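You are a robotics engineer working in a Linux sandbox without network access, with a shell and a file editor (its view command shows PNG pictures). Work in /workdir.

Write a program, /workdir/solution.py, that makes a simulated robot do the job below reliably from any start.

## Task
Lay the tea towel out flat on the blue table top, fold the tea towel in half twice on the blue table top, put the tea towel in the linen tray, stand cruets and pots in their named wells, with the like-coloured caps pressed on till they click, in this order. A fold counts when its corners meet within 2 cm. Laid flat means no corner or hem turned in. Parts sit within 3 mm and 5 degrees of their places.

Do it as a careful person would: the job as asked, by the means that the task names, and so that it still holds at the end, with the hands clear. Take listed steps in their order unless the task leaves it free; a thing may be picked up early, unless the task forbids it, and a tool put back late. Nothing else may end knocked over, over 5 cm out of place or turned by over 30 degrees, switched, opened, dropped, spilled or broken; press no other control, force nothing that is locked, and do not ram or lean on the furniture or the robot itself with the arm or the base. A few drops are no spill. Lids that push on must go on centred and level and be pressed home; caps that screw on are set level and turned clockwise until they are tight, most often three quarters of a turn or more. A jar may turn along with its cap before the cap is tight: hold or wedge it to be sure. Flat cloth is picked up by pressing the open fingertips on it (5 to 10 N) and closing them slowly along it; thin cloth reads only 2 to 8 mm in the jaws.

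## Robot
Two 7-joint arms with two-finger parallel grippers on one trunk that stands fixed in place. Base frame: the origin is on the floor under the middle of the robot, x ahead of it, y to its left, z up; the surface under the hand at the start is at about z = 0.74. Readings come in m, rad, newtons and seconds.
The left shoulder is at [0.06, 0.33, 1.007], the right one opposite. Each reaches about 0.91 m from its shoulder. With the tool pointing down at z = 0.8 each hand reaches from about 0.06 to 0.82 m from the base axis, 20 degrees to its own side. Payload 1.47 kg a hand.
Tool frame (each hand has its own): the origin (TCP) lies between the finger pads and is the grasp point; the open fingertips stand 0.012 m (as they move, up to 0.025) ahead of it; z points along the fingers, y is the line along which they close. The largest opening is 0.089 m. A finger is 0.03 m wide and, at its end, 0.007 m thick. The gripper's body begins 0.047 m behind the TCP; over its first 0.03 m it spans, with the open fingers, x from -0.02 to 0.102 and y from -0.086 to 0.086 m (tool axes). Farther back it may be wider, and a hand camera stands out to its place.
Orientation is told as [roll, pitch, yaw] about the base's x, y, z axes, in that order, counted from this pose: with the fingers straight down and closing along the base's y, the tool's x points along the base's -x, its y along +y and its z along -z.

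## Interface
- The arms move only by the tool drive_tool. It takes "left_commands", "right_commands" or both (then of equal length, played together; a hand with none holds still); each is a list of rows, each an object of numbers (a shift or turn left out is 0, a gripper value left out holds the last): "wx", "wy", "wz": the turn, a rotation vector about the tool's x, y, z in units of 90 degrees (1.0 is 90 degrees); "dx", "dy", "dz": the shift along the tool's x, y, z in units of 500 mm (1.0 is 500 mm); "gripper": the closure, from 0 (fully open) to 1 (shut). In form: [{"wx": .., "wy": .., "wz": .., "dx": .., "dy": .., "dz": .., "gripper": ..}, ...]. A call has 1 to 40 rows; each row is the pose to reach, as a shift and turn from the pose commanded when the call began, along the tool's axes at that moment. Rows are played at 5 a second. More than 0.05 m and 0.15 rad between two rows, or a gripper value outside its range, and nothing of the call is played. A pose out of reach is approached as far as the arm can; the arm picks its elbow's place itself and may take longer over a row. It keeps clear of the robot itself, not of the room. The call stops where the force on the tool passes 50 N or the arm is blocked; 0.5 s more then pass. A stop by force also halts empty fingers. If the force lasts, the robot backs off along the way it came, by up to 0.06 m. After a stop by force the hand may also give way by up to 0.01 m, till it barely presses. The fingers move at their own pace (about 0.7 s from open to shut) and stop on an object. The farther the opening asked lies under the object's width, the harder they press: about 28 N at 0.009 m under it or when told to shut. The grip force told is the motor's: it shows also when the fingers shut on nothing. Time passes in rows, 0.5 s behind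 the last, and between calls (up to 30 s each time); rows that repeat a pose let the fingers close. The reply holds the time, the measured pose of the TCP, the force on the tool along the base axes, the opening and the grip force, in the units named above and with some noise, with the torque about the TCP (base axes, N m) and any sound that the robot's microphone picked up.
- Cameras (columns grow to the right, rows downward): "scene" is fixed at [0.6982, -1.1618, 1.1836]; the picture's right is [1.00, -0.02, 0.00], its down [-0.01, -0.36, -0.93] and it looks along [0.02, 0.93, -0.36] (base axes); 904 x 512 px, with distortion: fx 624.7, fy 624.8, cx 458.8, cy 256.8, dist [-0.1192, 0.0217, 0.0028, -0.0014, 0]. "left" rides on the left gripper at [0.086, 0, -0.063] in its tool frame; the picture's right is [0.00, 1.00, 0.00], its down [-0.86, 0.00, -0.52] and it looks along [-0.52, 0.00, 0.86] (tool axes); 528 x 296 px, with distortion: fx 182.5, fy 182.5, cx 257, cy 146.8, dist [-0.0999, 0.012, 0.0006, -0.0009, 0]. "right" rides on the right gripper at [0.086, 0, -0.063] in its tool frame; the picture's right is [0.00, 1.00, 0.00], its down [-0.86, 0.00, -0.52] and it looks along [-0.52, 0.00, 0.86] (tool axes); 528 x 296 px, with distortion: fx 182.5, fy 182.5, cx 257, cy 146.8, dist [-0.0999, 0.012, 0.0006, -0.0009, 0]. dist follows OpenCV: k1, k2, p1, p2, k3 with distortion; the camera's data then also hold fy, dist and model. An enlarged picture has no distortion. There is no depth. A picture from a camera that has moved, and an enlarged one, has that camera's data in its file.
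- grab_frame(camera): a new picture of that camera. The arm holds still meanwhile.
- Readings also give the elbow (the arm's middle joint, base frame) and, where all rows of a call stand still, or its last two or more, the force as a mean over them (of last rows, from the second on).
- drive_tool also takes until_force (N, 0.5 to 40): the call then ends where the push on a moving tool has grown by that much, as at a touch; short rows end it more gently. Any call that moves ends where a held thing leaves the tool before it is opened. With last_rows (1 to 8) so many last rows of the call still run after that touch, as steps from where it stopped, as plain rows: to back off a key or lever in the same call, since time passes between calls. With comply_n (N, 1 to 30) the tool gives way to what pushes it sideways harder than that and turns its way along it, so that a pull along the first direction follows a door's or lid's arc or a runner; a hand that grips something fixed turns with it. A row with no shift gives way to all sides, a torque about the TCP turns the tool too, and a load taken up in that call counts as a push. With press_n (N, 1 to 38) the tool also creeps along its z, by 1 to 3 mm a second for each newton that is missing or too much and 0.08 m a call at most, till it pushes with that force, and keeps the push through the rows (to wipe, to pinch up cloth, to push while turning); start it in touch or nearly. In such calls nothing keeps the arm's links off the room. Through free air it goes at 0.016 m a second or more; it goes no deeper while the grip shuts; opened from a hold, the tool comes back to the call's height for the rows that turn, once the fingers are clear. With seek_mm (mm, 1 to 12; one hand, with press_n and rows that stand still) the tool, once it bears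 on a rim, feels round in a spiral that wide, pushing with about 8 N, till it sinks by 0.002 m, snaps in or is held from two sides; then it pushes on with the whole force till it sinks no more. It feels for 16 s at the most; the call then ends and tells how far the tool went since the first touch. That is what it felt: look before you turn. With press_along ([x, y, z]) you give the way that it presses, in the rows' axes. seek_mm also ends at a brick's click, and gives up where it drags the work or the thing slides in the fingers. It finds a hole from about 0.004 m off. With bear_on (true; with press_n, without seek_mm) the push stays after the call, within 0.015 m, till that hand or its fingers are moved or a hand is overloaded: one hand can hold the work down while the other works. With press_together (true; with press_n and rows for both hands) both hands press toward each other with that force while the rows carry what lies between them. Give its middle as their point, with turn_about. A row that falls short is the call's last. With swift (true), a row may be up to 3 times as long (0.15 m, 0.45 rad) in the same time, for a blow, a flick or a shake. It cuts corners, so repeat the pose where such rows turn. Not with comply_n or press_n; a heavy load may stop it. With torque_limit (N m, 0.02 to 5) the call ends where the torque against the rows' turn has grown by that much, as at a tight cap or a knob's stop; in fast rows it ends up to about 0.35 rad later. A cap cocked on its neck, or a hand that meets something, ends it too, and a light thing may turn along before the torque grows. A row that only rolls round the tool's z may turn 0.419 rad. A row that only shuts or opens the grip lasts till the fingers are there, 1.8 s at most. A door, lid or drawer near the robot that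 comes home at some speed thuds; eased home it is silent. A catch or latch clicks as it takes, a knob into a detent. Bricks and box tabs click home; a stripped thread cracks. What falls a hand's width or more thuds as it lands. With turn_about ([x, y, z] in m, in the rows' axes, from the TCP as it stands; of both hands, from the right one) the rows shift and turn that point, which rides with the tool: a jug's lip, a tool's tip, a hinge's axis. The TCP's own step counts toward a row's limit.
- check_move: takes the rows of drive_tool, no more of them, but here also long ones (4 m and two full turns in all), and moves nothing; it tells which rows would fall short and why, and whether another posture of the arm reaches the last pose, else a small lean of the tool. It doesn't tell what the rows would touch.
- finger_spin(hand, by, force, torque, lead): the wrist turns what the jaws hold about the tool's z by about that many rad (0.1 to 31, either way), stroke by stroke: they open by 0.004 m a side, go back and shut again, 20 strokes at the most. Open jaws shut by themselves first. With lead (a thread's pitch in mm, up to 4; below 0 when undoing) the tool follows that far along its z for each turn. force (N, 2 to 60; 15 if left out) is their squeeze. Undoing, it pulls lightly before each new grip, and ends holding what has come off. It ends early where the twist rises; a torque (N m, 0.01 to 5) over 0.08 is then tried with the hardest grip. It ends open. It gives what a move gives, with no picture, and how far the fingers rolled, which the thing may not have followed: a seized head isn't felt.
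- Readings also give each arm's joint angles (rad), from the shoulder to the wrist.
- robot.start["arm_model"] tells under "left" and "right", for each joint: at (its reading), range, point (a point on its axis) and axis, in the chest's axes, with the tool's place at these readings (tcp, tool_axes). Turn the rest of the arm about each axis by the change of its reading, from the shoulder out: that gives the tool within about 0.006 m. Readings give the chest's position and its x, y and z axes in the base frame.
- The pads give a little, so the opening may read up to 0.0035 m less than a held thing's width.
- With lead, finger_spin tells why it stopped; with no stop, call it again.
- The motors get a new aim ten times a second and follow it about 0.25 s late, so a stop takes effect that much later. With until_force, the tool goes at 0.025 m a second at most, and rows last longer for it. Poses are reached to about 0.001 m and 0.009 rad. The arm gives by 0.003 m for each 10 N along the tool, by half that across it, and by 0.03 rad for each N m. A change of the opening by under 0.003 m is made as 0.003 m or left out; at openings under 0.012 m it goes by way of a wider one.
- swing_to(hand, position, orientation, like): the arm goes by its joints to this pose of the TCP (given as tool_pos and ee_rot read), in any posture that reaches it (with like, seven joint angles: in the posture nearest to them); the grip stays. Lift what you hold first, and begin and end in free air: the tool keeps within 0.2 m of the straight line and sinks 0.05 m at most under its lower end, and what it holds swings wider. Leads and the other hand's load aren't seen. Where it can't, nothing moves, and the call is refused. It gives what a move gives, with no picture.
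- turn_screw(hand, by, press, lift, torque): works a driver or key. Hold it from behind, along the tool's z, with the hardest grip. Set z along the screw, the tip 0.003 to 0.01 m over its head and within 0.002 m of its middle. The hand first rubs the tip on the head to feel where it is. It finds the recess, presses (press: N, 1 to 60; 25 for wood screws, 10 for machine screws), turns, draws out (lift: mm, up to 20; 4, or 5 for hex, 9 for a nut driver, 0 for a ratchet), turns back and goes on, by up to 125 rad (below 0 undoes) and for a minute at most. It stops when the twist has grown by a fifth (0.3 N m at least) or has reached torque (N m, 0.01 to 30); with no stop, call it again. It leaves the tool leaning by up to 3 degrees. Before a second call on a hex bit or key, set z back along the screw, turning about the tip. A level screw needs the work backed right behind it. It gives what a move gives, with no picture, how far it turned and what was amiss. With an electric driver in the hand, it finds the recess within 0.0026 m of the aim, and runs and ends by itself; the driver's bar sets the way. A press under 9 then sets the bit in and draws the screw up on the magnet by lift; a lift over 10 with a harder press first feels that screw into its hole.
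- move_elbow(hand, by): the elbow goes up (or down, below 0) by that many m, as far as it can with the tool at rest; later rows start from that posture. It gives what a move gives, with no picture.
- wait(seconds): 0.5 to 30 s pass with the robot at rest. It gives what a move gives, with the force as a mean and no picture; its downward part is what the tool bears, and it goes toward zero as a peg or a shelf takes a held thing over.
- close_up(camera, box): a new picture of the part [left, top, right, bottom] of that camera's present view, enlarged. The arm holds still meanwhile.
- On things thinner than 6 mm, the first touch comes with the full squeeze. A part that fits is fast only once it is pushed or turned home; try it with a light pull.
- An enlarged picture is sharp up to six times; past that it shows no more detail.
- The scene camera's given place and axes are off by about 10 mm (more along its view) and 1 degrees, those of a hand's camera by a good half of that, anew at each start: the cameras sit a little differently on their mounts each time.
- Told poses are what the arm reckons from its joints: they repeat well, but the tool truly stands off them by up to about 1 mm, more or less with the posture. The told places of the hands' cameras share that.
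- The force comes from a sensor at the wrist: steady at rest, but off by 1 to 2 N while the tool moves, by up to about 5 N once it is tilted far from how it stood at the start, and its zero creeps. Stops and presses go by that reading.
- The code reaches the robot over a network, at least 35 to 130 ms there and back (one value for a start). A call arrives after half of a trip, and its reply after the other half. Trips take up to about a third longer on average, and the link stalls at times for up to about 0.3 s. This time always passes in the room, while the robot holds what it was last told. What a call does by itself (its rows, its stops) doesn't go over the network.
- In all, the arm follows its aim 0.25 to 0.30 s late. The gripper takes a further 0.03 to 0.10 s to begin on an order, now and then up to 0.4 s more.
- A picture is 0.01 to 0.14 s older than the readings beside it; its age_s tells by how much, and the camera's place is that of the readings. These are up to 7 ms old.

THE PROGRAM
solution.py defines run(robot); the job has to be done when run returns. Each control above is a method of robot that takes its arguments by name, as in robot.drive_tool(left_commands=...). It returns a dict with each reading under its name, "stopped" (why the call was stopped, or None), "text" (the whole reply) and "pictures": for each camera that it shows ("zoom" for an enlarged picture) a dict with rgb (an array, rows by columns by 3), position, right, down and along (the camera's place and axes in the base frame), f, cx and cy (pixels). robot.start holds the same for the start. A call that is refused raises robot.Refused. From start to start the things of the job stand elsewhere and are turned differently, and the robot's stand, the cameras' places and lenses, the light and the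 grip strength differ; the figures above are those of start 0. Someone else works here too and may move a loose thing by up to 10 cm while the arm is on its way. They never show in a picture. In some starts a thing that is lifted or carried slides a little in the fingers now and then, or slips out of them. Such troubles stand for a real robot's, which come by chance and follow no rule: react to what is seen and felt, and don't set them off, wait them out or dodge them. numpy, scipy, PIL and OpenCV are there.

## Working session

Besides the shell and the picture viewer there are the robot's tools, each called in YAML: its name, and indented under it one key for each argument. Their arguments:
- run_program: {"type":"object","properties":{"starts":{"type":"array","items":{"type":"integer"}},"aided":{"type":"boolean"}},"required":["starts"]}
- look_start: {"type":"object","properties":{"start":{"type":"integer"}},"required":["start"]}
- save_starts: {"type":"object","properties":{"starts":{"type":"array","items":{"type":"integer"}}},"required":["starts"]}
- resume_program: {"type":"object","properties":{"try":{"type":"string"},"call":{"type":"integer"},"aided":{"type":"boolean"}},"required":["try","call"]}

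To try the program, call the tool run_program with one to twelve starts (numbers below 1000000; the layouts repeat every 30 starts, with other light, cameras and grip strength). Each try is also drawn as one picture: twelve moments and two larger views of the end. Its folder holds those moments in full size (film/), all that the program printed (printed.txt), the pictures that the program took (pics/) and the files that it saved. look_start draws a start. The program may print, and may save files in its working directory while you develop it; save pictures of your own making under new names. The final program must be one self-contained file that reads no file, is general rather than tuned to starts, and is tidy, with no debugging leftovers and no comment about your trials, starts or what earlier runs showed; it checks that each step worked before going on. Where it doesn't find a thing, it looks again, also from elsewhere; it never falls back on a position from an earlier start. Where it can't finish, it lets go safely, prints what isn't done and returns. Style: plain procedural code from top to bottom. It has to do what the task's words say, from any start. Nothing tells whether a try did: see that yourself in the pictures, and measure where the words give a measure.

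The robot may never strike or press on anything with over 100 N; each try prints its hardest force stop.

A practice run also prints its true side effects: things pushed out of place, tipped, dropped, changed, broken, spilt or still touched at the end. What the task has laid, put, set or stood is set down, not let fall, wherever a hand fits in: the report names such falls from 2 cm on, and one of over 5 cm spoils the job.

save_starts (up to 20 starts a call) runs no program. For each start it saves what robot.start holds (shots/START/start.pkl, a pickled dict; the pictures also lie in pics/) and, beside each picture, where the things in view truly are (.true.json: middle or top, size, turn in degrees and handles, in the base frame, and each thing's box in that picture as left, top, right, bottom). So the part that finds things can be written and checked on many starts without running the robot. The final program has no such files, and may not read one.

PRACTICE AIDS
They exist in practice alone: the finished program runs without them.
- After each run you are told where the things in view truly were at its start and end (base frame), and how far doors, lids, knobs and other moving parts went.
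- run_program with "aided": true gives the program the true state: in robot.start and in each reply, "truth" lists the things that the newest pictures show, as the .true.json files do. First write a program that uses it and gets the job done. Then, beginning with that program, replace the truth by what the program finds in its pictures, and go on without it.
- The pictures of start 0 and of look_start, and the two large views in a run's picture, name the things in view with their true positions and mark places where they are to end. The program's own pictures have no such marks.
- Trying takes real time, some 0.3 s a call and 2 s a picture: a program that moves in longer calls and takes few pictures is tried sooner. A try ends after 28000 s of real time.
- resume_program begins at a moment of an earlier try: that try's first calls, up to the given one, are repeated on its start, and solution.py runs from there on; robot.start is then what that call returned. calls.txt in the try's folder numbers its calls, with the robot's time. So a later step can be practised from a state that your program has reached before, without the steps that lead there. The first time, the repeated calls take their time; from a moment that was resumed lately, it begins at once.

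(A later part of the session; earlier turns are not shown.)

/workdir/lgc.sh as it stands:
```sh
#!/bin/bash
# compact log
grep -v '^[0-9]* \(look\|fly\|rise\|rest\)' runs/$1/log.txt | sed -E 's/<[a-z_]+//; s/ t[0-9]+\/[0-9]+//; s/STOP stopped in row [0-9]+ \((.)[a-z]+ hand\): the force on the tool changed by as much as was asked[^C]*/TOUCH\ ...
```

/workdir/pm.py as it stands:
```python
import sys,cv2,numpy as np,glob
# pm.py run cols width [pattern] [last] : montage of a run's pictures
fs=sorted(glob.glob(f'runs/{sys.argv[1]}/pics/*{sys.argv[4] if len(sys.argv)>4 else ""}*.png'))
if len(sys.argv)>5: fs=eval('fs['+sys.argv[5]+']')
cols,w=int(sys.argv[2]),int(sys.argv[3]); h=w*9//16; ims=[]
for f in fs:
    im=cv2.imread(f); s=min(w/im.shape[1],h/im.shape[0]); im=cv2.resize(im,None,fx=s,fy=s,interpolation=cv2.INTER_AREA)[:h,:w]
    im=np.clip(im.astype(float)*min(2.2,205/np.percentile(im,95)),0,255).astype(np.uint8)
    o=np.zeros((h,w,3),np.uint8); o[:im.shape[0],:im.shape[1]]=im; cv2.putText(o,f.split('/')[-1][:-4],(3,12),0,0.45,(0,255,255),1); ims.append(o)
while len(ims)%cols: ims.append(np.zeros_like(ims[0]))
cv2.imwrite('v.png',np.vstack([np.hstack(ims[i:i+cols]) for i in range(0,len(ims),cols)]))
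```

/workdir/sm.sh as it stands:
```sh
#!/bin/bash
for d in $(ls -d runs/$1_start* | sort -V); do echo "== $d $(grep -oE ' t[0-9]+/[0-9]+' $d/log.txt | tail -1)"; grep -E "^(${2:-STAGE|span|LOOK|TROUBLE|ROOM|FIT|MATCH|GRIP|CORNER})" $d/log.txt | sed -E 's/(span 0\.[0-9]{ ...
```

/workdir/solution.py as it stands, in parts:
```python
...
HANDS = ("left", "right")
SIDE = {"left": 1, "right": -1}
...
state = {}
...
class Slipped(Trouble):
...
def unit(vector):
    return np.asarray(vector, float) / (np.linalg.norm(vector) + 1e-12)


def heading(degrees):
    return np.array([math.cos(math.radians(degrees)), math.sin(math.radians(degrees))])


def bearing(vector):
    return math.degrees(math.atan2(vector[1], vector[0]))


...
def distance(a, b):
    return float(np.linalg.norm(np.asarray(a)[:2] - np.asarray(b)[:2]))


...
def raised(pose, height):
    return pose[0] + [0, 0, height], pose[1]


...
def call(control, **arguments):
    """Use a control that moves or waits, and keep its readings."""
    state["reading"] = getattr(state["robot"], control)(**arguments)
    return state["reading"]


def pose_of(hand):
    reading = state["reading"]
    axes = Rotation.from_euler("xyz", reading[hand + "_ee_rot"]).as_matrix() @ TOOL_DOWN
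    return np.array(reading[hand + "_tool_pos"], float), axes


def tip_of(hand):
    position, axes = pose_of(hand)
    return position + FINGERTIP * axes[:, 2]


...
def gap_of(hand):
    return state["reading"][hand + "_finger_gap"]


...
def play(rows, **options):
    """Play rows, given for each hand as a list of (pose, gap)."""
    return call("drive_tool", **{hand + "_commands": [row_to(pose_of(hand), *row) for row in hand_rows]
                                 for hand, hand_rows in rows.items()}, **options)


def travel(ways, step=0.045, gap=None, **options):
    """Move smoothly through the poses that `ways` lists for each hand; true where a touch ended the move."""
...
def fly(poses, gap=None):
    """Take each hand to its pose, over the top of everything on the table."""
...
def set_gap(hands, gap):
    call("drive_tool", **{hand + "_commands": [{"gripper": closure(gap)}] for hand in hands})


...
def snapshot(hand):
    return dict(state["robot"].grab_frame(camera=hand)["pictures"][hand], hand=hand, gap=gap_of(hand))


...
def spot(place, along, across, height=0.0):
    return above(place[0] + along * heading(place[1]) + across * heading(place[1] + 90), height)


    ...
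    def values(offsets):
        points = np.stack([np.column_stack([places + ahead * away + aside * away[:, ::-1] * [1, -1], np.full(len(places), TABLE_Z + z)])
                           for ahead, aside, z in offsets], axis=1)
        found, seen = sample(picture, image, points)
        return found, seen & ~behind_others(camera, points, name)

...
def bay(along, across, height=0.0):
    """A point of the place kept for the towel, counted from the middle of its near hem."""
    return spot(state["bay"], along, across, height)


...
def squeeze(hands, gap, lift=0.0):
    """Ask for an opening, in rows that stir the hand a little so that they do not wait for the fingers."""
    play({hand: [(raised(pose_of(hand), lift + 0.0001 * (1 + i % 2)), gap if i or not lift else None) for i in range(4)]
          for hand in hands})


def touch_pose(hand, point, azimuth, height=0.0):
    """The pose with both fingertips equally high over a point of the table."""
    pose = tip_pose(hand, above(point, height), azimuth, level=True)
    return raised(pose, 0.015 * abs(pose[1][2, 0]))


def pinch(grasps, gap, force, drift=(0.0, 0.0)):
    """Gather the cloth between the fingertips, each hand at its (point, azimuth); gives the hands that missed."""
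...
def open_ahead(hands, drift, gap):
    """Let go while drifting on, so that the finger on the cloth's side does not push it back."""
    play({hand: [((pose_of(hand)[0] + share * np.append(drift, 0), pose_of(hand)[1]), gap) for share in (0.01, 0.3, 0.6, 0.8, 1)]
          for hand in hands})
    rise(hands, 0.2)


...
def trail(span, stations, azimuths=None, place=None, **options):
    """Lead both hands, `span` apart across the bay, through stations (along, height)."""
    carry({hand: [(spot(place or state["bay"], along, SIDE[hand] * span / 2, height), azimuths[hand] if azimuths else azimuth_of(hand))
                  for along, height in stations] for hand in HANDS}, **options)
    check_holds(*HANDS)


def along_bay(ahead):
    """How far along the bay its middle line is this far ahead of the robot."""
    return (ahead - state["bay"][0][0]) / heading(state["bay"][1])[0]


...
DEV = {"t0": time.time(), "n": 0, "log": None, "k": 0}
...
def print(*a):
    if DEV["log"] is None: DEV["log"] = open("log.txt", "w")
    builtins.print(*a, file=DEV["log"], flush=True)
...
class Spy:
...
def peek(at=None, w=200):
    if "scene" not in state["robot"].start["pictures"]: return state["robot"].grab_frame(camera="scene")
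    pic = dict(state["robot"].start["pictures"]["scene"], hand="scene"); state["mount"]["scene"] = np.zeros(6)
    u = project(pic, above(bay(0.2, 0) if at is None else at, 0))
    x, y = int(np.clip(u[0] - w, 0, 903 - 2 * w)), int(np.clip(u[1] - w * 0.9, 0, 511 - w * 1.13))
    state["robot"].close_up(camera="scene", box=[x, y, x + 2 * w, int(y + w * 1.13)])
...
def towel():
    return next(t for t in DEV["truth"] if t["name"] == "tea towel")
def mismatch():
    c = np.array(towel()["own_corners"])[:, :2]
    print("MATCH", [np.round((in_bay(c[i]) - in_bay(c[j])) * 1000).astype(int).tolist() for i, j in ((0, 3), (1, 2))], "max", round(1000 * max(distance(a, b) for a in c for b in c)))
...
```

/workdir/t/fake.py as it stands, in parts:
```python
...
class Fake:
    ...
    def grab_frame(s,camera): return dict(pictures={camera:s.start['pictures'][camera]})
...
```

View /workdir/v.png

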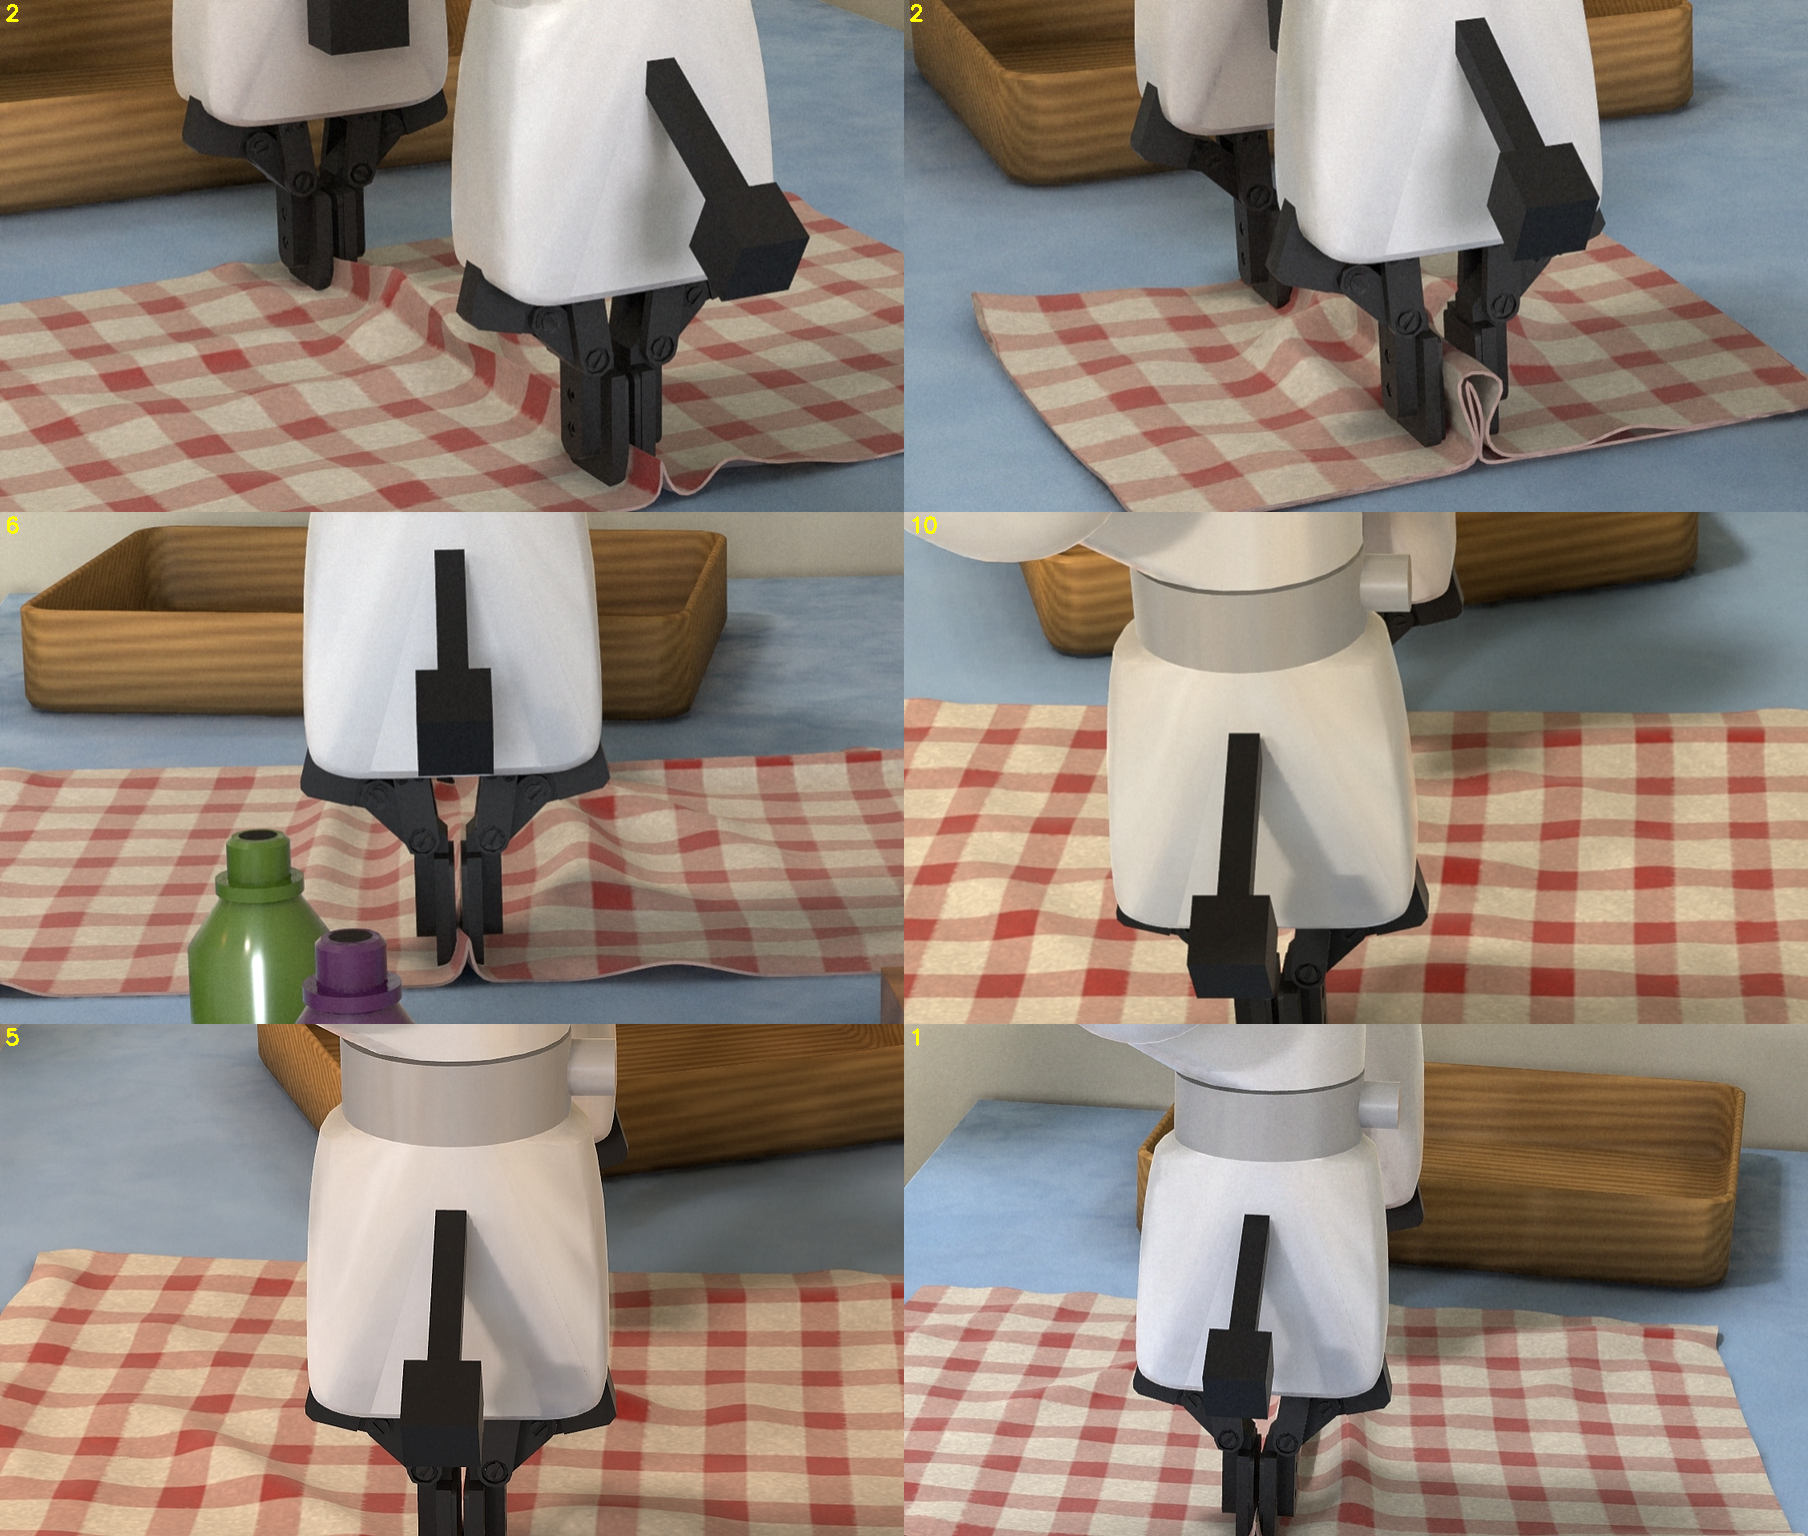

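```bash
cd /workdir && cat src/91_res.py; cat build.py; grep STATE runs/037_start2/log.txt | cut -c1-900; sed -n '/STAGE fold1/,/STAGE fold2/p' runs/037_start2/log.txt | cut -c1-220; sed -n '155,163p' runs/037_start2/calls.txt | cut -c1-200
```

```text
def resume7(robot):
    mount = np.array([-6, 2, -14, -5, -11, -7, 4, 1, 4, -9, 5, -15]).reshape(2, 6) / 1000
    state.update(robot=Spy(robot), reading=robot.start, mount=dict(zip(HANDS, mount)), things={}, heap=[], wells=None,
                 bay=(np.array([0.452, 0.0]), 0), table=(np.array([0.427, -0.496]), np.array([1.117, 0.594])), tray=(np.array([0.695, 0.412]), 6),
                 blue=dict(left=np.array([-0.137, 0.147, 4.463]), right=np.array([-0.088, 0.109, 4.336])))
    DEV["scene"] = dict(position=np.array([-0.0139, -0.8207, 1.2166]), right=np.array([0.7008, -0.7133, 0.]), down=np.array([-0.2418, -0.2375, -0.9408]), along=np.array([0.6711, 0.6593, -0.3389]), f=633.8, cx=458.8, cy=256.8, dist=[-0.1192, 0.0217, 0.0028, -0.0014])
    DEV["cloth"] = 1
    call("wait", seconds=0.5)
    state["lens"] = {hand: snapshot(hand) for hand in HANDS}


def run(robot):
    resume7(robot)
    try:
        quad = quad_of(inspect("flat", bay(0.27, 0.03), 0.33))
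        print("QUAD", np.round(in_bay(quad) * 1000).tolist())
        fold(quad)
        quad = quad_of(inspect("half", bay(0.16, 0.03), 0.26))
        turn_packet(quad)
        quad = quad_of(inspect("turned", bay(0.17, 0.02), 0.26))
        fold(quad, gap=0.065, force=10)
        quad = quad_of(inspect("quarter", bay(0.15, 0.0), 0.2))
        put_in_tray(quad)
        fly({"left": view_pose("left", state["tray"][0] - [0, 0.08], 0.4, 0)})
        enlargement("left", ring(state["tray"][0], 0.22))
    except (Trouble, robot.Refused) as trouble:
        print("TROUBLE", trouble)
        zoom(bay(0.2, 0), 150)
import sys,re
# usage: build.py [final] parts...
a=sys.argv[1:]; final=a[0]=='final'
if final: a=a[1:]
import glob
t=''.join(open(glob.glob(f'/workdir/src/{p}*.py')[0]).read() for p in a)
if final: t=''.join(l for l in t.splitlines(True) if not l.rstrip().endswith('#dev'))
compile(t,'solution.py','exec'); open('/workdir/solution.py','w').write(t); print(len(t.splitlines()),'lines')
STATE {'mount': {'left': array([-0.008,  0.006,  0.007, -0.003,  0.002,  0.005]), 'right': array([-0.001,  0.   , -0.002, -0.003, -0.008,  0.001])}, 'bay': (array([0.356, 0.   ]), 0), 'table': (array([ 0.331, -0.55 ]), array([1.021, 0.54 ])), 'tray': (array([0.632, 0.385]), np.float64(-4.0)), 'stand': (array([ 0.737, -0.419]), np.float64(-36.333333333333336)), 'blue': {'left': array([-0.135,  0.112,  4.84 ], dtype=float32), 'right': array([-0.112,  0.095,  4.779], dtype=float32)}, 'things': {'oil cruet': array([ 0.621, -0.32 ]), 'vinegar cruet': array([ 0.441, -0.495]), 'salt pot': array([ 0.414, -0.425]), 'pepper pot': array([ 0.45 , -0.313]), 'green cap': array([ 0.459, -0.241]), 'purple cap': array([ 0.523, -0.406])}}
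STAGE fold1
136 fly<pinch t246/990 L[579,124,816] F[0,0,0] g43.5/0 R[581,-124,815] F[0,0,0] g44.0/0 C[[461,-150,1],[461,154,1],[-10,155,1],[-11,-162,2]] o0.98
137 pinch<fold t247/994 L[579,122,767] F[0,0,0] g43.5/0 R[579,-124,768] F[0,0,0] g44.0/0 C[[461,-150,1],[461,154,1],[-10,155,1],[-11,-162,2]] o0.98
138 pinch<fold t251/1013 L[582,121,766] F[1,0,8] g2.4/12 R[582,-124,766] F[0,0,8] g2.4/20 C[[446,-158,1],[447,156,1],[9,156,1],[8,-162,2]] o0.92
TORQUE [([0.09, 0.02, 0.0], array([ 2.4, -1.6, -1.7])), ([-0.05, -0.02, 0.01], array([ 2.2,  0.3, -1.7]))]
139 squeeze<pinch t257/1046 L[580,122,766] F[1,0,3] g2.4/13 R[581,-124,766] F[1,0,4] g2.4/20 C[[445,-158,1],[446,156,1],[9,156,1],[8,-162,2]] o0.92
140 set_gap<pinch t258/1051 L[580,122,766] F[1,0,3] g2.4/13 R[581,-124,766] F[1,0,4] g2.4/20 C[[445,-158,1],[446,156,1],[9,156,1],[8,-162,2]] o0.92
GRIP 0.044 8 [0.0024, 0.0024]
142 trail<fold t261/1077 L[519,120,1016] F[0,0,0] g2.4/13 R[519,-122,1016] F[0,0,0] g2.4/20 C[[172,-159,29],[163,148,30],[162,152,28],[165,-158,29]] o0.06
143 trail<fold t264/1095 L[281,122,944] F[0,-1,0] g2.4/13 R[280,-122,943] F[0,0,0] g2.4/20 C[[-64,-156,-45],[-71,150,-42],[-72,154,-45],[-70,-156,-45]] o0.06
144 trail<fold t268/1126 L[586,122,779] F[0,-1,0] g2.4/13 R[585,-121,778] F[-1,0,1] g2.4/20 C[[17,-164,1],[15,154,2],[13,155,4],[14,-160,4]] o0.48
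145 open_ahead<fold t270/1136 L[635,122,778] F[0,0,0] g59.7/0 R[635,-121,777] F[0,0,0] g59.7/0 C[[17,-164,1],[15,154,2],[13,155,4],[14,-160,4]] o0.50
146 rise<open_ahead t272/1141 L[634,122,965] F[0,0,0] g59.7/0 R[635,-121,965] F[0,0,0] g59.7/0 C[[17,-164,1],[15,154,2],[13,155,4],[14,-160,4]] o0.50
147 rest<look_down_on t275/1146 L[420,300,1120] F[1,0,0] g59.7/0 C[[17,-164,1],[15,154,2],[13,155,4],[14,-160,4]] o0.50
148 rest<look_down_on t279/1151 R[370,-520,1120] F[0,0,0] g59.7/0 C[[17,-164,1],[15,154,2],[13,155,4],[14,-160,4]] o0.50
149 fly<look_down_on t282/1155 L[485,-61,1018] F[1,0,0] g88.7/0 C[[17,-164,1],[15,154,2],[13,155,4],[14,-160,4]] o0.50
LOOK [[17, -164], [15, 154], [13, 155], [14, -160]] 0.5
MATCH [[3, -4], [2, -1]] max 319
FIT [236. 313.] [5. 5. 4. 3.] [-6.  4.]
STAGE turn
151 fly<turn_left t287/1164 L[558,110,805] F[0,-1,0] g0.0/22 R[409,-110,806] F[0,0,0] g0.0/23 C[[17,-164,1],[15,154,2],[13,155,4],[14,-160,4]] o0.50
152 turn_left t289/1167 L[559,110,772] F[0,0,1] g0.0/23 R[410,-110,772] F[0,0,0] g0.0/23 C[[17,-164,1],[15,154,2],[13,155,4],[14,-160,4]] o0.50
153 turn_left<_run_code t296/1212 L[402,76,766] F[0,1,4] g0.0/23 R[621,-74,767] F[-1,-1,3] g0.0/22 C[[313,-117,1],[-4,-106,2],[-5,-108,4],[310,-120,4]] o0.50
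154 rise<turn_left t298/1221 L[401,76,899] F[0,0,0] g0.0/22 R[621,-74,899] F[-1,0,0] g0.0/23 C[[314,-118,1],[-4,-106,2],[-5,-108,4],[310,-121,4]] o0.50
155 rise<rest t299/1224 L[401,76,965] F[0,0,0] g0.0/23 C[[314,-118,1],[-4,-106,2],[-5,-108,4],[310,-121,4]] o0.50
156 rest<look_down_on t302/1227 L[420,300,1121] F[0,-1,0] g0.0/23 C[[314,-118,1],[-4,-106,2],[-5,-108,4],[310,-121,4]] o0.50
157 rise<rest t303/1229 R[620,-75,965] F[0,0,0] g0.0/23 C[[314,-118,1],[-4,-106,2],[-5,-108,4],[310,-121,4]] o0.50
158 rest<look_down_on t305/1232 R[369,-521,1120] F[0,0,0] g0.0/22 C[[314,-118,1],[-4,-106,2],[-5,-108,4],[310,-121,4]] o0.50
159 fly<look_down_on t309/1236 L[502,-61,1017] F[0,0,-1] g88.7/0 C[[314,-118,1],[-4,-106,2],[-5,-108,4],[310,-121,4]] o0.50
LOOK [[314, -118], [-4, -106], [-5, -108], [310, -121]] 0.5
MATCH [[4, 3], [1, 2]] max 319
FIT [316. 234.] [1. 6. 5. 2.] [-6.  2.]
STAGE fold2
155 299.1 s drive_tool
156 301.5 s swing_to
157 303.0 s drive_tool
158 305.2 s swing_to
159 308.6 s drive_tool
160 308.7 s close_up
161 312.8 s drive_tool
162 314.3 s drive_tool
163 324.2 s drive_tool
```

```bash
cd /workdir && for i in 1 2 3 4 5 6 8 9 10 11 12; do echo "== $i"; grep BAY runs/037_start$i/log.txt | cut -c1-60; sed -n '/STAGE fold1/,/STAGE turn/p' runs/037_start$i/log.txt | grep -E "^[0-9]+ pinch|MATCH" | sed -E 's/ t[0-9]+\/[0-9]+//; s/ F\[[^]]*\]//g' | cut -c1-260; done
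```

```text
== 1
BAY (array([0.407, 0.09 ]), 0) [ 0.382 -0.498] (array([0.694
141 pinch<fold L[640,214,769] g52.2/0 R[646,-33,768] g52.9/0 C[[14,-167,1],[0,147,2],[468,156,3],[490,-144,4]] o0.98
142 pinch<fold L[642,213,766] g3.3/4 R[649,-31,766] g3.0/4 C[[39,-166,1],[27,148,2],[433,177,1],[475,-126,3]] o0.89
MATCH [[31, -22], [-1, -23]] max 337
== 2
BAY (array([0.356, 0.   ]), 0) [ 0.331 -0.55 ] (array([0.632
137 pinch<fold L[579,122,767] g43.5/0 R[579,-124,768] g44.0/0 C[[461,-150,1],[461,154,1],[-10,155,1],[-11,-162,2]] o0.98
138 pinch<fold L[582,121,766] g2.4/12 R[582,-124,766] g2.4/20 C[[446,-158,1],[447,156,1],[9,156,1],[8,-162,2]] o0.92
MATCH [[3, -4], [2, -1]] max 319
== 3
BAY (array([ 0.401, -0.02 ]), 0) [ 0.376 -0.547] (array([0.6
184 pinch<fold L[619,100,768] g52.0/0 R[628,-148,768] g50.4/0 C[[463,-148,1],[460,153,1],[-12,151,1],[-8,-166,1]] o0.99
185 pinch<fold L[622,98,766] g9.2/26 R[631,-146,766] g2.4/12 C[[450,-153,1],[443,158,1],[12,153,1],[15,-164,1]] o0.91
MATCH [[11, -18], [-10, -17]] max 334
== 4
BAY (array([0.362, 0.   ]), 0) [ 0.337 -0.598] (array([0.514
127 pinch<fold L[585,120,768] g44.4/0 R[595,-127,768] g44.0/0 C[[-4,-163,6],[-13,153,6],[457,150,1],[468,-153,1]] o0.97
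128 pinch<fold L[587,121,766] g2.8/4 R[596,-124,766] g2.4/13 C[[15,-163,6],[6,153,6],[444,156,1],[454,-153,1]] o0.91
MATCH [[-4, 8], [1, 3]] max 322
== 5
BAY (array([ 0.31, -0.05]), 0) [ 0.232 -0.499] (array([0.567
198 pinch<fold L[531,69,768] g52.0/0 R[541,-179,767] g50.5/0 C[[460,-124,1],[458,153,1],[-13,142,1],[-7,-172,1]] o0.96
199 pinch<fold L[532,67,767] g7.3/23 R[542,-177,766] g2.5/15 C[[451,-155,1],[443,156,1],[14,148,1],[13,-167,1]] o0.91
MATCH [[3, -25], [-21, -18]] max 337
== 6
BAY (array([0.31, 0.06]), 0) [ 0.283 -0.448] (array([0.505, 
173 pinch<fold L[534,181,768] g43.7/0 R[536,-67,768] g43.9/0 C[[462,-154,1],[463,145,1],[-8,153,1],[-7,-164,1]] o0.98
174 pinch<fold L[536,180,766] g2.3/26 R[538,-64,766] g2.3/26 C[[448,-158,2],[444,153,1],[20,161,1],[10,-154,1]] o0.89
MATCH [[4, -6], [3, -2]] max 321
== 8
BAY (array([0.311, 0.1  ]), 0) [ 0.286 -0.448] (array([0.474
263 pinch<fold L[534,227,768] g43.7/0 R[536,-22,768] g44.1/0 C[[-9,-158,4],[-14,158,1],[461,148,1],[462,-148,5]] o0.98
264 pinch<fold L[537,225,766] g2.3/26 R[538,-20,766] g2.3/25 C[[9,-157,4],[7,160,1],[447,157,1],[445,-152,6]] o0.92
MATCH [[0, -2], [-2, -1]] max 317
== 9
BAY (array([ 0.407, -0.1  ]), 0) [ 0.382 -0.598] (array([0.6
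166 pinch<fold L[639,25,768] g51.6/0 R[633,-221,768] g53.3/0 C[[461,-150,1],[471,150,1],[-5,160,6],[-4,-153,11]] o0.97
167 pinch<fold L[642,25,766] g2.9/11 R[636,-221,766] g2.4/11 C[[449,-154,1],[449,158,1],[21,162,5],[17,-151,11]] o0.90
MATCH [[0, -3], [3, 3]] max 317
== 10
BAY (array([ 0.404, -0.06 ]), 0) [ 0.379 -0.496] (array([0.6
169 pinch<fold L[633,66,768] g44.2/0 R[630,-181,769] g44.2/0 C[[458,-152,1],[463,151,1],[-7,161,1],[-14,-156,2]] o0.97
170 pinch<fold L[635,66,766] g2.9/14 R[631,-180,766] g2.6/14 C[[444,-159,1],[451,155,1],[12,161,1],[6,-155,2]] o0.91
MATCH [[3, -2], [3, 1]] max 319
== 11
BAY (array([ 0.404, -0.01 ]), 0) [ 0.379 -0.547] (array([0.6
266 pinch<fold L[630,114,768] g51.8/0 R[626,-133,768] g53.1/0 C[[458,-153,1],[465,150,1],[-7,158,6],[-14,-158,5]] o0.98
267 pinch<fold L[629,114,766] g3.5/5 R[629,-131,766] g3.2/6 C[[425,-174,1],[458,135,1],[18,159,5],[13,-157,5]] o0.90
MATCH [[15, -32], [-32, -32]] max 348
== 12
BAY (array([ 0.359, -0.17 ]), 0) [ 0.334 -0.598] (array([0.6
237 pinch<fold L[580,-41,768] g44.4/0 R[582,-288,768] g43.7/0 C[[-11,-148,1],[-6,154,17],[462,135,1],[459,-155,1]] o0.96
238 pinch<fold L[582,-42,766] g4.3/4 R[585,-288,767] g2.4/28 C[[9,-149,1],[13,152,17],[448,148,1],[444,-157,2]] o0.91
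MATCH [[-2, 5], [1, -7]] max 314
```

```bash
cd /workdir && mkdir -p dev/r037 && cp src/*.py dev/r037/ && cat > src/91_res.py <<'EOF'
from numpy import array, float32
def resume(robot):
    state.update(robot=Spy(robot), reading=robot.start, heap=[], wells=None, done=[], taken=None)
    state.update(SAVED)
    DEV["cloth"] = 1
    call("wait", seconds=0.5)
    state["lens"] = {hand: snapshot(hand) for hand in HANDS}
    state["robot"].start["pictures"] = {"scene": state["robot"].grab_frame(camera="scene")["pictures"]["scene"]}
def true_quad():
    c = np.array(towel()["own_corners"])[:, :2]
    return c
def run(robot):
    resume(robot)
    try:
        trial()
    except (Trouble, robot.Refused) as trouble:
        print("TROUBLE", trouble)
        peek()
    finally:
        pickle.dump(DEV.get("shots"), open("shots.pkl", "wb"))
EOF
cat > res.py <<'EOF'
# res.py RUN_START trialfile "V = ..." : build a resume program
import sys,glob,re
st=[l for l in open(f'/workdir/runs/{sys.argv[1]}/log.txt') if l.startswith('STATE')][-1][6:]
t=''.join(open(glob.glob(f'/workdir/src/{p}*.py')[0]).read() for p in '10 20 30 35 40 45 50 80 91'.split())
t+='SAVED = '+st+'\n'+open('/workdir/'+sys.argv[2]).read()+'\n'+(sys.argv[3] if len(sys.argv)>3 else '')+'\n'
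compile(t,'solution.py','exec'); open('/workdir/solution.py','w').write(t)
EOF
cat > t/f2.py <<'EOF'
def slide_jaws(poses, start, end, force, drift=(0, 0), settle=3):
    shares = [0] * settle + list(np.linspace(0, 1, round(abs(start - end) / 0.005) + 1)[1:]) + [1] * 2
    play({hand: [((position + share * np.append(drift, 0) + 0.0001 * (1 + i % 2) * axes[:, 0], axes), start + share * (end - start))
                 for i, share in enumerate(shares)] for hand, (position, axes) in poses.items()},
         press_n=force, press_along=unit(-sum(axes[2] * [1, 0, 1] for _, axes in poses.values())).tolist())
def side(place):
    peek(spot(place, 0, -0.12), 70)
def trial():
    c = true_quad()
    far, near = (c[[0, 3]], c[[1, 2]]) if c[0, 0] > c[1, 0] else (c[[1, 2]], c[[0, 3]])
    yaw = bearing(far.mean(axis=0) - near.mean(axis=0))
    mid = c.mean(axis=0) + 0.117 * heading(yaw + 90)
    place, size = (mid + V["off"] * heading(yaw), yaw), (0.317, 0.234)
    half, span, yaw = size[0] / 2, size[1] - 0.07, state["bay"][1]
    grasps = {hand: (spot(place, 0, SIDE[hand] * span / 2), place[1] + 90 * SIDE[hand]) for hand in HANDS}
    print("VARIANT", V)
    if V.get("pre"):
        gap = V["pre"]
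        fly({hand: touch_pose(hand, *grasp, 0.05) for hand, grasp in grasps.items()}, gap=gap)
        poses = {hand: touch_pose(hand, *grasp, 0.003) for hand, grasp in grasps.items()}
        travel({hand: [pose] for hand, pose in poses.items()}, step=0.025)
        slide_jaws(poses, gap, 0.002, V.get("pf", 8))
        print("GRIP pre", [gap_of(hand) for hand in HANDS]); side(place)
        slide_jaws({hand: pose_of(hand) for hand in HANDS}, 0.002, V.get("un", gap), V.get("pf", 8), settle=1)
        side(place)
        travel({hand: [raised(pose_of(hand), 0.02)] for hand in HANDS}, step=0.02)
        gap = V["gap"]
        travel({hand: [touch_pose(hand, *grasp, 0.02)] for hand, grasp in grasps.items()}, gap=gap)
        travel({hand: [pose] for hand, pose in poses.items()}, step=0.025)
        slide_jaws(poses, gap, 0.002, V["force"])
        squeeze(list(grasps), 0.0, 0.003); set_gap(list(grasps), 0.0)
    else:
        pinch(grasps, V["gap"], V["force"])
    print("GRIP", [gap_of(hand) for hand in HANDS]); side(place)
    span = distance(tip_of("left"), tip_of("right")) - 0.003
    trail(span, [(-half / 4, half + 0.015)], place=place, step=0.03)
    edge, azimuths = along_bay(state["table"][0][0]), {hand: yaw + 90 * SIDE[hand] for hand in HANDS}
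    trail(span, [(edge - 0.05, half + 0.015), (edge - 0.05, half - 0.06)], azimuths, step=0.04)
    trail(span, [(half - 0.08, 0.05), (half - 0.01, 0.012)], azimuths, step=0.025)
    open_ahead(HANDS, 0.05 * heading(yaw), 0.06)
    mismatch(); peek(bay(0.08, -0.1), 70)
EOF
python3 res.py 037_start2 t/f2.py 'V = dict(off=0.0, pre=0.044, gap=0.075, force=16)'
```

```text
(no output)
```

resume_program:
  try: "037_start2"
  call: 159
  aided: true

```text
start 2: the program ran to its end; ended at 355 s after 23 calls; force stops 0; side effects: none; picture: runs/038_start2/film.png
truly, at the start (base frame, m): tea towel middle [0.581, -0.034, 0.762], its own corners [[0.698, -0.042, 0.741], [0.631, 0.011, 0.741], [0.455, -0.114, 0.741], [0.541, -0.016, 0.796]], 19% lying open; blue table top top [0.68, 0.0, 0.74], turned 90.0 degrees; linen tray top [0.63, 0.384, 0.745], turned 176.0 degrees; wooden cruet stand middle [0.738, -0.421, 0.752], turned 144.0 degrees; oil cruet middle [0.618, -0.153, 0.791], turned -157.0 degrees; vinegar cruet middle [0.442, -0.494, 0.791], turned 171.0 degrees; salt pot middle [0.415, -0.425, 0.77], turned 157.0 degrees; pepper pot middle [0.45, -0.314, 0.77], turned -113.0 degrees; green cruet cap middle [0.458, -0.241, 0.75], turned -139.0 degrees; purple cruet cap middle [0.523, -0.406, 0.75], turned 154.0 degrees; red thumb nut middle [0.47, -0.64, 0.748], turned 90.0 degrees; red thumb nut middle [0.56, -0.64, 0.748], turned 90.0 degrees; silver trough middle [0.45, -0.703, 0.748], turned -90.0 degrees; linen tray middle [0.63, 0.384, 0.765], turned 176.0 degrees
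truly, at the end (base frame, m): tea towel middle [0.459, -0.007, 0.745], its own corners [[0.367, -0.113, 0.741], [0.386, -0.122, 0.743], [0.39, -0.128, 0.742], [0.405, -0.099, 0.741]], 26% lying open; blue table top top [0.68, 0.0, 0.74], turned 90.0 degrees; linen tray top [0.63, 0.384, 0.745], turned 176.0 degrees; wooden cruet stand middle [0.738, -0.421, 0.752], turned 144.0 degrees; oil cruet middle [0.621, -0.32, 0.791], turned -172.0 degrees; vinegar cruet middle [0.442, -0.494, 0.791], turned 171.0 degrees; salt pot middle [0.415, -0.425, 0.77], turned 157.0 degrees; pepper pot middle [0.45, -0.314, 0.77], turned -113.0 degrees; green cruet cap middle [0.458, -0.241, 0.75], turned -139.0 degrees; purple cruet cap middle [0.523, -0.406, 0.75], turned 154.0 degrees; linen tray middle [0.63, 0.384, 0.765], turned 176.0 degrees
```

```bash
cd /workdir; ./lgc.sh 038_start2 230; python3 pm.py 038_start2 2 900 zoom -4:
```

```text
1 resume C[[314,-118,1],[-4,-106,2],[-5,-108,4],[310,-121,4]] o0.50
VARIANT {'off': 0.0, 'pre': 0.044, 'gap': 0.075, 'force': 16}
6 trial L[518,85,769] F[0,0,0] g43.5/0 R[511,-78,768] F[0,0,0] g43.5/0 C[[314,-118,1],[-4,-106,2],[-5,-108,4],[310,-121,4]] o0.50
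7 slide_jaws L[519,85,767] F[0,-1,7] g5.3/14 R[513,-77,767] F[-1,0,8] g2.4/20 C[[308,-115,1],[6,-104,3],[15,-111,2],[293,-120,4]] o0.46
GRIP pre [0.0053, 0.0024]
9 slide_jaws L[520,86,765] F[-1,0,9] g43.5/1 R[513,-78,764] F[-1,0,8] g44.4/1 C[[315,-115,1],[-1,-105,3],[8,-112,3],[300,-121,4]] o0.49
11 trial L[518,86,781] F[0,0,0] g42.8/0 R[512,-79,781] F[0,0,0] g43.2/0 C[[315,-116,1],[-1,-105,3],[8,-112,3],[301,-121,4]] o0.49
12 trial L[518,86,784] F[0,0,1] g74.8/0 R[510,-79,784] F[0,0,0] g75.1/0 C[[315,-116,1],[-1,-105,3],[8,-112,3],[301,-121,4]] o0.49
13 trial L[517,85,768] F[0,-1,0] g75.1/0 R[512,-78,769] F[0,0,0] g75.1/0 C[[316,-116,1],[-1,-105,3],[8,-112,3],[301,-121,4]] o0.49
14 slide_jaws L[521,83,767] F[0,0,16] g4.8/14 R[515,-76,767] F[-2,-1,16] g9.2/14 C[[289,-118,1],[30,-106,3],[36,-112,3],[267,-123,4]] o0.40
15 squeeze L[521,83,767] F[2,-1,10] g4.4/28 R[515,-77,768] F[1,1,10] g4.1/28 C[[284,-117,1],[30,-106,3],[36,-112,3],[255,-124,4]] o0.40
16 set_gap L[521,83,767] F[2,-1,10] g4.4/28 R[515,-77,768] F[1,1,10] g4.1/28 C[[284,-117,1],[30,-106,3],[36,-112,3],[255,-124,4]] o0.40
GRIP [0.0044, 0.0041]
18 trail L[476,87,932] F[0,-1,0] g4.4/28 R[470,-73,932] F[0,1,0] g3.6/28 C[[131,-101,27],[101,-108,40],[105,-118,49],[142,-75,52]] o0.08
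19 trail L[280,78,864] F[0,0,0] g4.4/28 R[282,-79,863] F[0,0,0] g3.6/27 C[[-49,-107,-40],[-80,-116,-28],[-76,-126,-20],[-44,-81,-16]] o0.08
20 trail L[505,79,777] F[0,-1,1] g4.4/28 R[505,-78,779] F[0,0,1] g3.6/29 C[[13,-114,1],[26,-119,4],[32,-126,3],[50,-99,1]] o0.22
21 open_ahead L[555,79,777] F[0,0,0] g59.7/0 R[555,-78,778] F[-1,0,0] g60.0/0 C[[11,-113,1],[30,-122,3],[35,-128,2],[49,-99,1]] o0.26
MATCH [[-38, -14], [-4, 6]] max 40
```

View /workdir/v.png

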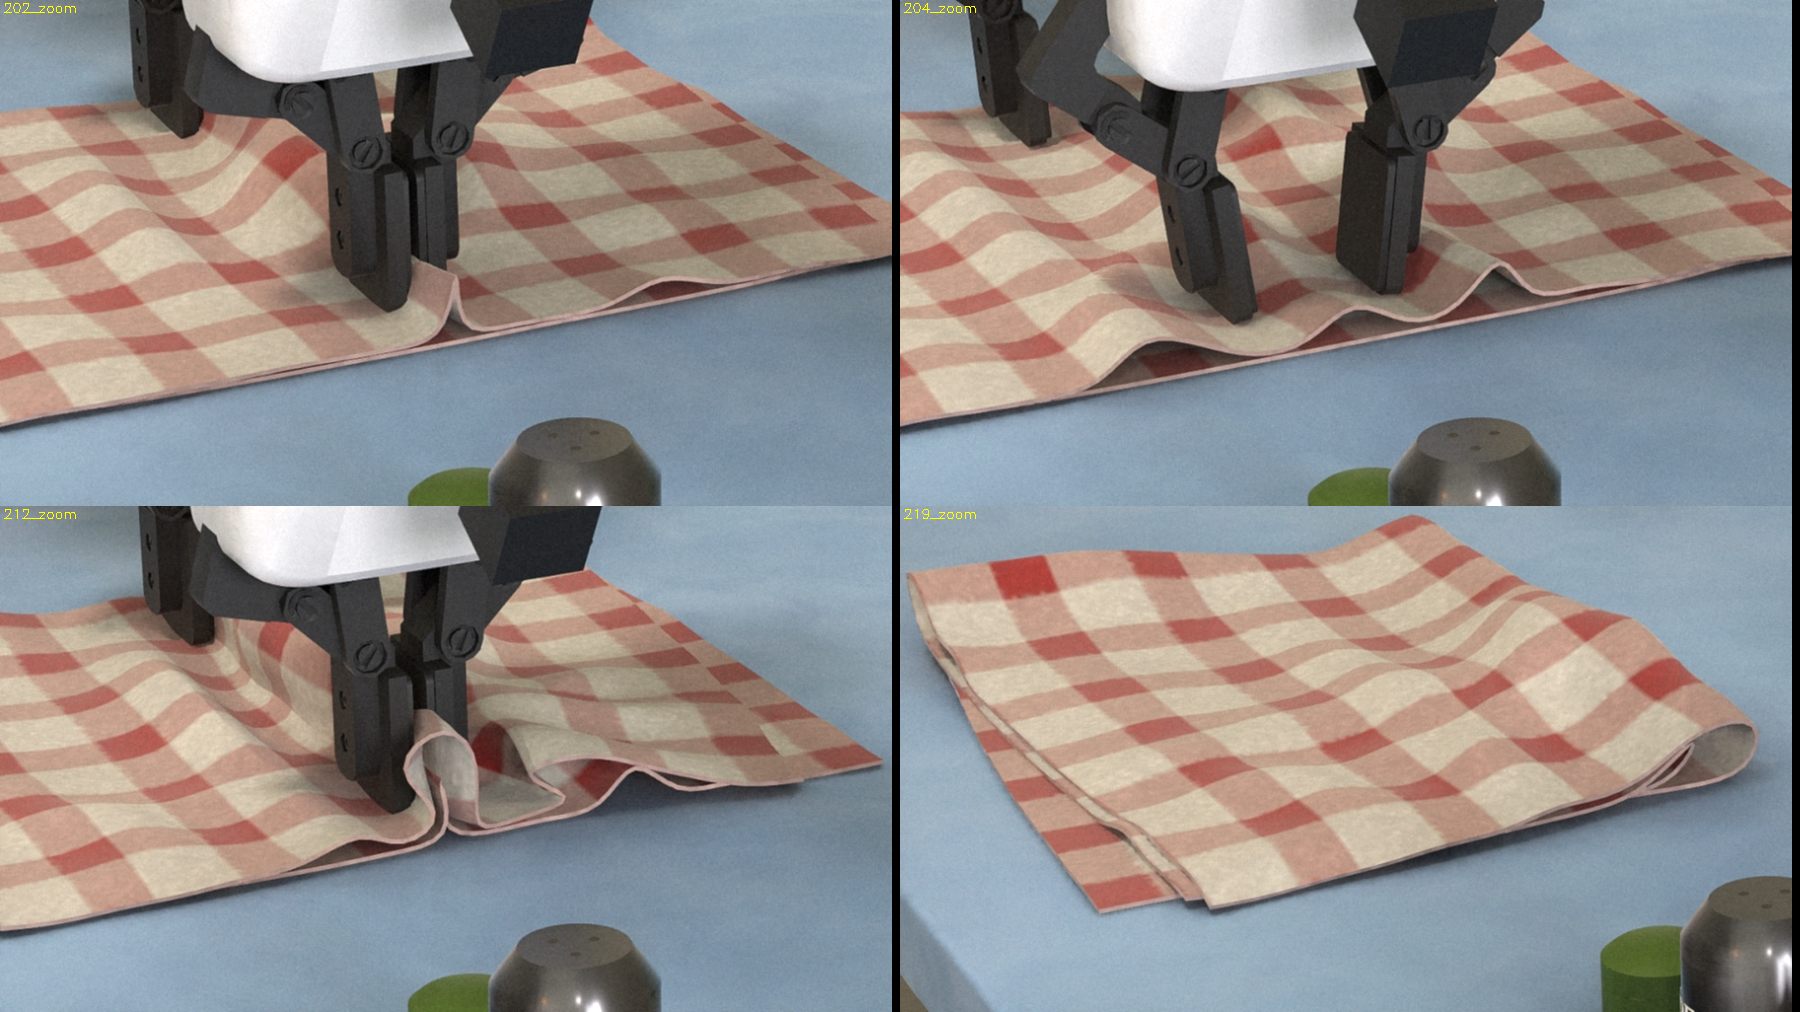

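```bash
cd /workdir && python3 res.py 037_start2 t/f2.py 'V = dict(off=0.0, gap=0.066, force=16)'
```

```text
(no output)
```

resume_program:
  try: "037_start2"
  call: 159
  aided: true

```text
start 2: the program ran to its end; ended at 338 s after 16 calls; force stops 0; side effects: none; picture: runs/039_start2/film.png
truly, at the start (base frame, m): tea towel middle [0.581, -0.034, 0.762], its own corners [[0.698, -0.042, 0.741], [0.631, 0.011, 0.741], [0.455, -0.114, 0.741], [0.541, -0.016, 0.796]], 19% lying open; blue table top top [0.68, 0.0, 0.74], turned 90.0 degrees; linen tray top [0.63, 0.384, 0.745], turned 176.0 degrees; wooden cruet stand middle [0.738, -0.421, 0.752], turned 144.0 degrees; oil cruet middle [0.618, -0.153, 0.791], turned -157.0 degrees; vinegar cruet middle [0.442, -0.494, 0.791], turned 171.0 degrees; salt pot middle [0.415, -0.425, 0.77], turned 157.0 degrees; pepper pot middle [0.45, -0.314, 0.77], turned -113.0 degrees; green cruet cap middle [0.458, -0.241, 0.75], turned -139.0 degrees; purple cruet cap middle [0.523, -0.406, 0.75], turned 154.0 degrees; red thumb nut middle [0.47, -0.64, 0.748], turned 90.0 degrees; red thumb nut middle [0.56, -0.64, 0.748], turned 90.0 degrees; silver trough middle [0.45, -0.703, 0.748], turned -90.0 degrees; linen tray middle [0.63, 0.384, 0.765], turned 176.0 degrees
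truly, at the end (base frame, m): tea towel middle [0.466, -0.011, 0.745], its own corners [[0.394, -0.129, 0.741], [0.404, -0.13, 0.746], [0.407, -0.134, 0.747], [0.411, -0.132, 0.741]], 26% lying open; blue table top top [0.68, 0.0, 0.74], turned 90.0 degrees; linen tray top [0.63, 0.384, 0.745], turned 176.0 degrees; wooden cruet stand middle [0.738, -0.421, 0.752], turned 144.0 degrees; oil cruet middle [0.621, -0.32, 0.791], turned -172.0 degrees; vinegar cruet middle [0.442, -0.494, 0.791], turned 171.0 degrees; salt pot middle [0.415, -0.425, 0.77], turned 157.0 degrees; pepper pot middle [0.45, -0.314, 0.77], turned -113.0 degrees; green cruet cap middle [0.458, -0.241, 0.75], turned -139.0 degrees; purple cruet cap middle [0.523, -0.406, 0.75], turned 154.0 degrees; linen tray middle [0.63, 0.384, 0.765], turned 176.0 degrees
```

```bash
cd /workdir && python3 res.py 037_start2 t/f2.py 'V = dict(off=0.0, gap=0.058, force=16)'
```

```text
(no output)
```

resume_program:
  try: "037_start2"
  call: 159
  aided: true

```text
start 2: the program ran to its end; ended at 338 s after 16 calls; force stops 0; side effects: none; picture: runs/040_start2/film.png
truly, at the start (base frame, m): tea towel middle [0.581, -0.034, 0.762], its own corners [[0.698, -0.042, 0.741], [0.631, 0.011, 0.741], [0.455, -0.114, 0.741], [0.541, -0.016, 0.796]], 19% lying open; blue table top top [0.68, 0.0, 0.74], turned 90.0 degrees; linen tray top [0.63, 0.384, 0.745], turned 176.0 degrees; wooden cruet stand middle [0.738, -0.421, 0.752], turned 144.0 degrees; oil cruet middle [0.618, -0.153, 0.791], turned -157.0 degrees; vinegar cruet middle [0.442, -0.494, 0.791], turned 171.0 degrees; salt pot middle [0.415, -0.425, 0.77], turned 157.0 degrees; pepper pot middle [0.45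, -0.314, 0.77], turned -113.0 degrees; green cruet cap middle [0.458, -0.241, 0.75], turned -139.0 degrees; purple cruet cap middle [0.523, -0.406, 0.75], turned 154.0 degrees; red thumb nut middle [0.47, -0.64, 0.748], turned 90.0 degrees; red thumb nut middle [0.56, -0.64, 0.748], turned 90.0 degrees; silver trough middle [0.45, -0.703, 0.748], turned -90.0 degrees; linen tray middle [0.63, 0.384, 0.765], turned 176.0 degrees
truly, at the end (base frame, m): tea towel middle [0.443, -0.006, 0.744], its own corners [[0.369, -0.12, 0.742], [0.367, -0.116, 0.747], [0.369, -0.123, 0.747], [0.38, -0.124, 0.741]], 25% lying open; blue table top top [0.68, 0.0, 0.74], turned 90.0 degrees; linen tray top [0.63, 0.384, 0.745], turned 176.0 degrees; wooden cruet stand middle [0.738, -0.421, 0.752], turned 144.0 degrees; oil cruet middle [0.621, -0.32, 0.791], turned -172.0 degrees; vinegar cruet middle [0.442, -0.494, 0.791], turned 171.0 degrees; salt pot middle [0.415, -0.425, 0.77], turned 157.0 degrees; pepper pot middle [0.45, -0.314, 0.77], turned -113.0 degrees; green cruet cap middle [0.458, -0.241, 0.75], turned -139.0 degrees; purple cruet cap middle [0.523, -0.406, 0.75], turned 154.0 degrees; linen tray middle [0.63, 0.384, 0.765], turned 176.0 degrees
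```

```bash
cd /workdir && python3 res.py 037_start2 t/f2.py 'V = dict(off=0.0, gap=0.088, force=14)'
```

```text
(no output)
```

resume_program:
  try: "037_start2"
  call: 159
  aided: true

```text
start 2: the program ran to its end; ended at 348 s after 16 calls; force stops 0; side effects: none; picture: runs/041_start2/film.png
truly, at the start (base frame, m): tea towel middle [0.581, -0.034, 0.762], its own corners [[0.698, -0.042, 0.741], [0.631, 0.011, 0.741], [0.455, -0.114, 0.741], [0.541, -0.016, 0.796]], 19% lying open; blue table top top [0.68, 0.0, 0.74], turned 90.0 degrees; linen tray top [0.63, 0.384, 0.745], turned 176.0 degrees; wooden cruet stand middle [0.738, -0.421, 0.752], turned 144.0 degrees; oil cruet middle [0.618, -0.153, 0.791], turned -157.0 degrees; vinegar cruet middle [0.442, -0.494, 0.791], turned 171.0 degrees; salt pot middle [0.415, -0.425, 0.77], turned 157.0 degrees; pepper pot middle [0.45, -0.314, 0.77], turned -113.0 degrees; green cruet cap middle [0.458, -0.241, 0.75], turned -139.0 degrees; purple cruet cap middle [0.523, -0.406, 0.75], turned 154.0 degrees; red thumb nut middle [0.47, -0.64, 0.748], turned 90.0 degrees; red thumb nut middle [0.56, -0.64, 0.748], turned 90.0 degrees; silver trough middle [0.45, -0.703, 0.748], turned -90.0 degrees; linen tray middle [0.63, 0.384, 0.765], turned 176.0 degrees
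truly, at the end (base frame, m): tea towel middle [0.462, -0.009, 0.744], its own corners [[0.378, -0.119, 0.741], [0.405, -0.13, 0.744], [0.402, -0.132, 0.746], [0.4, -0.127, 0.741]], 26% lying open; blue table top top [0.68, 0.0, 0.74], turned 90.0 degrees; linen tray top [0.63, 0.384, 0.745], turned 176.0 degrees; wooden cruet stand middle [0.738, -0.421, 0.752], turned 144.0 degrees; oil cruet middle [0.621, -0.32, 0.791], turned -172.0 degrees; vinegar cruet middle [0.442, -0.494, 0.791], turned 171.0 degrees; salt pot middle [0.415, -0.425, 0.77], turned 157.0 degrees; pepper pot middle [0.45, -0.314, 0.77], turned -113.0 degrees; green cruet cap middle [0.458, -0.241, 0.75], turned -139.0 degrees; purple cruet cap middle [0.523, -0.406, 0.75], turned 154.0 degrees; linen tray middle [0.63, 0.384, 0.765], turned 176.0 degrees
```

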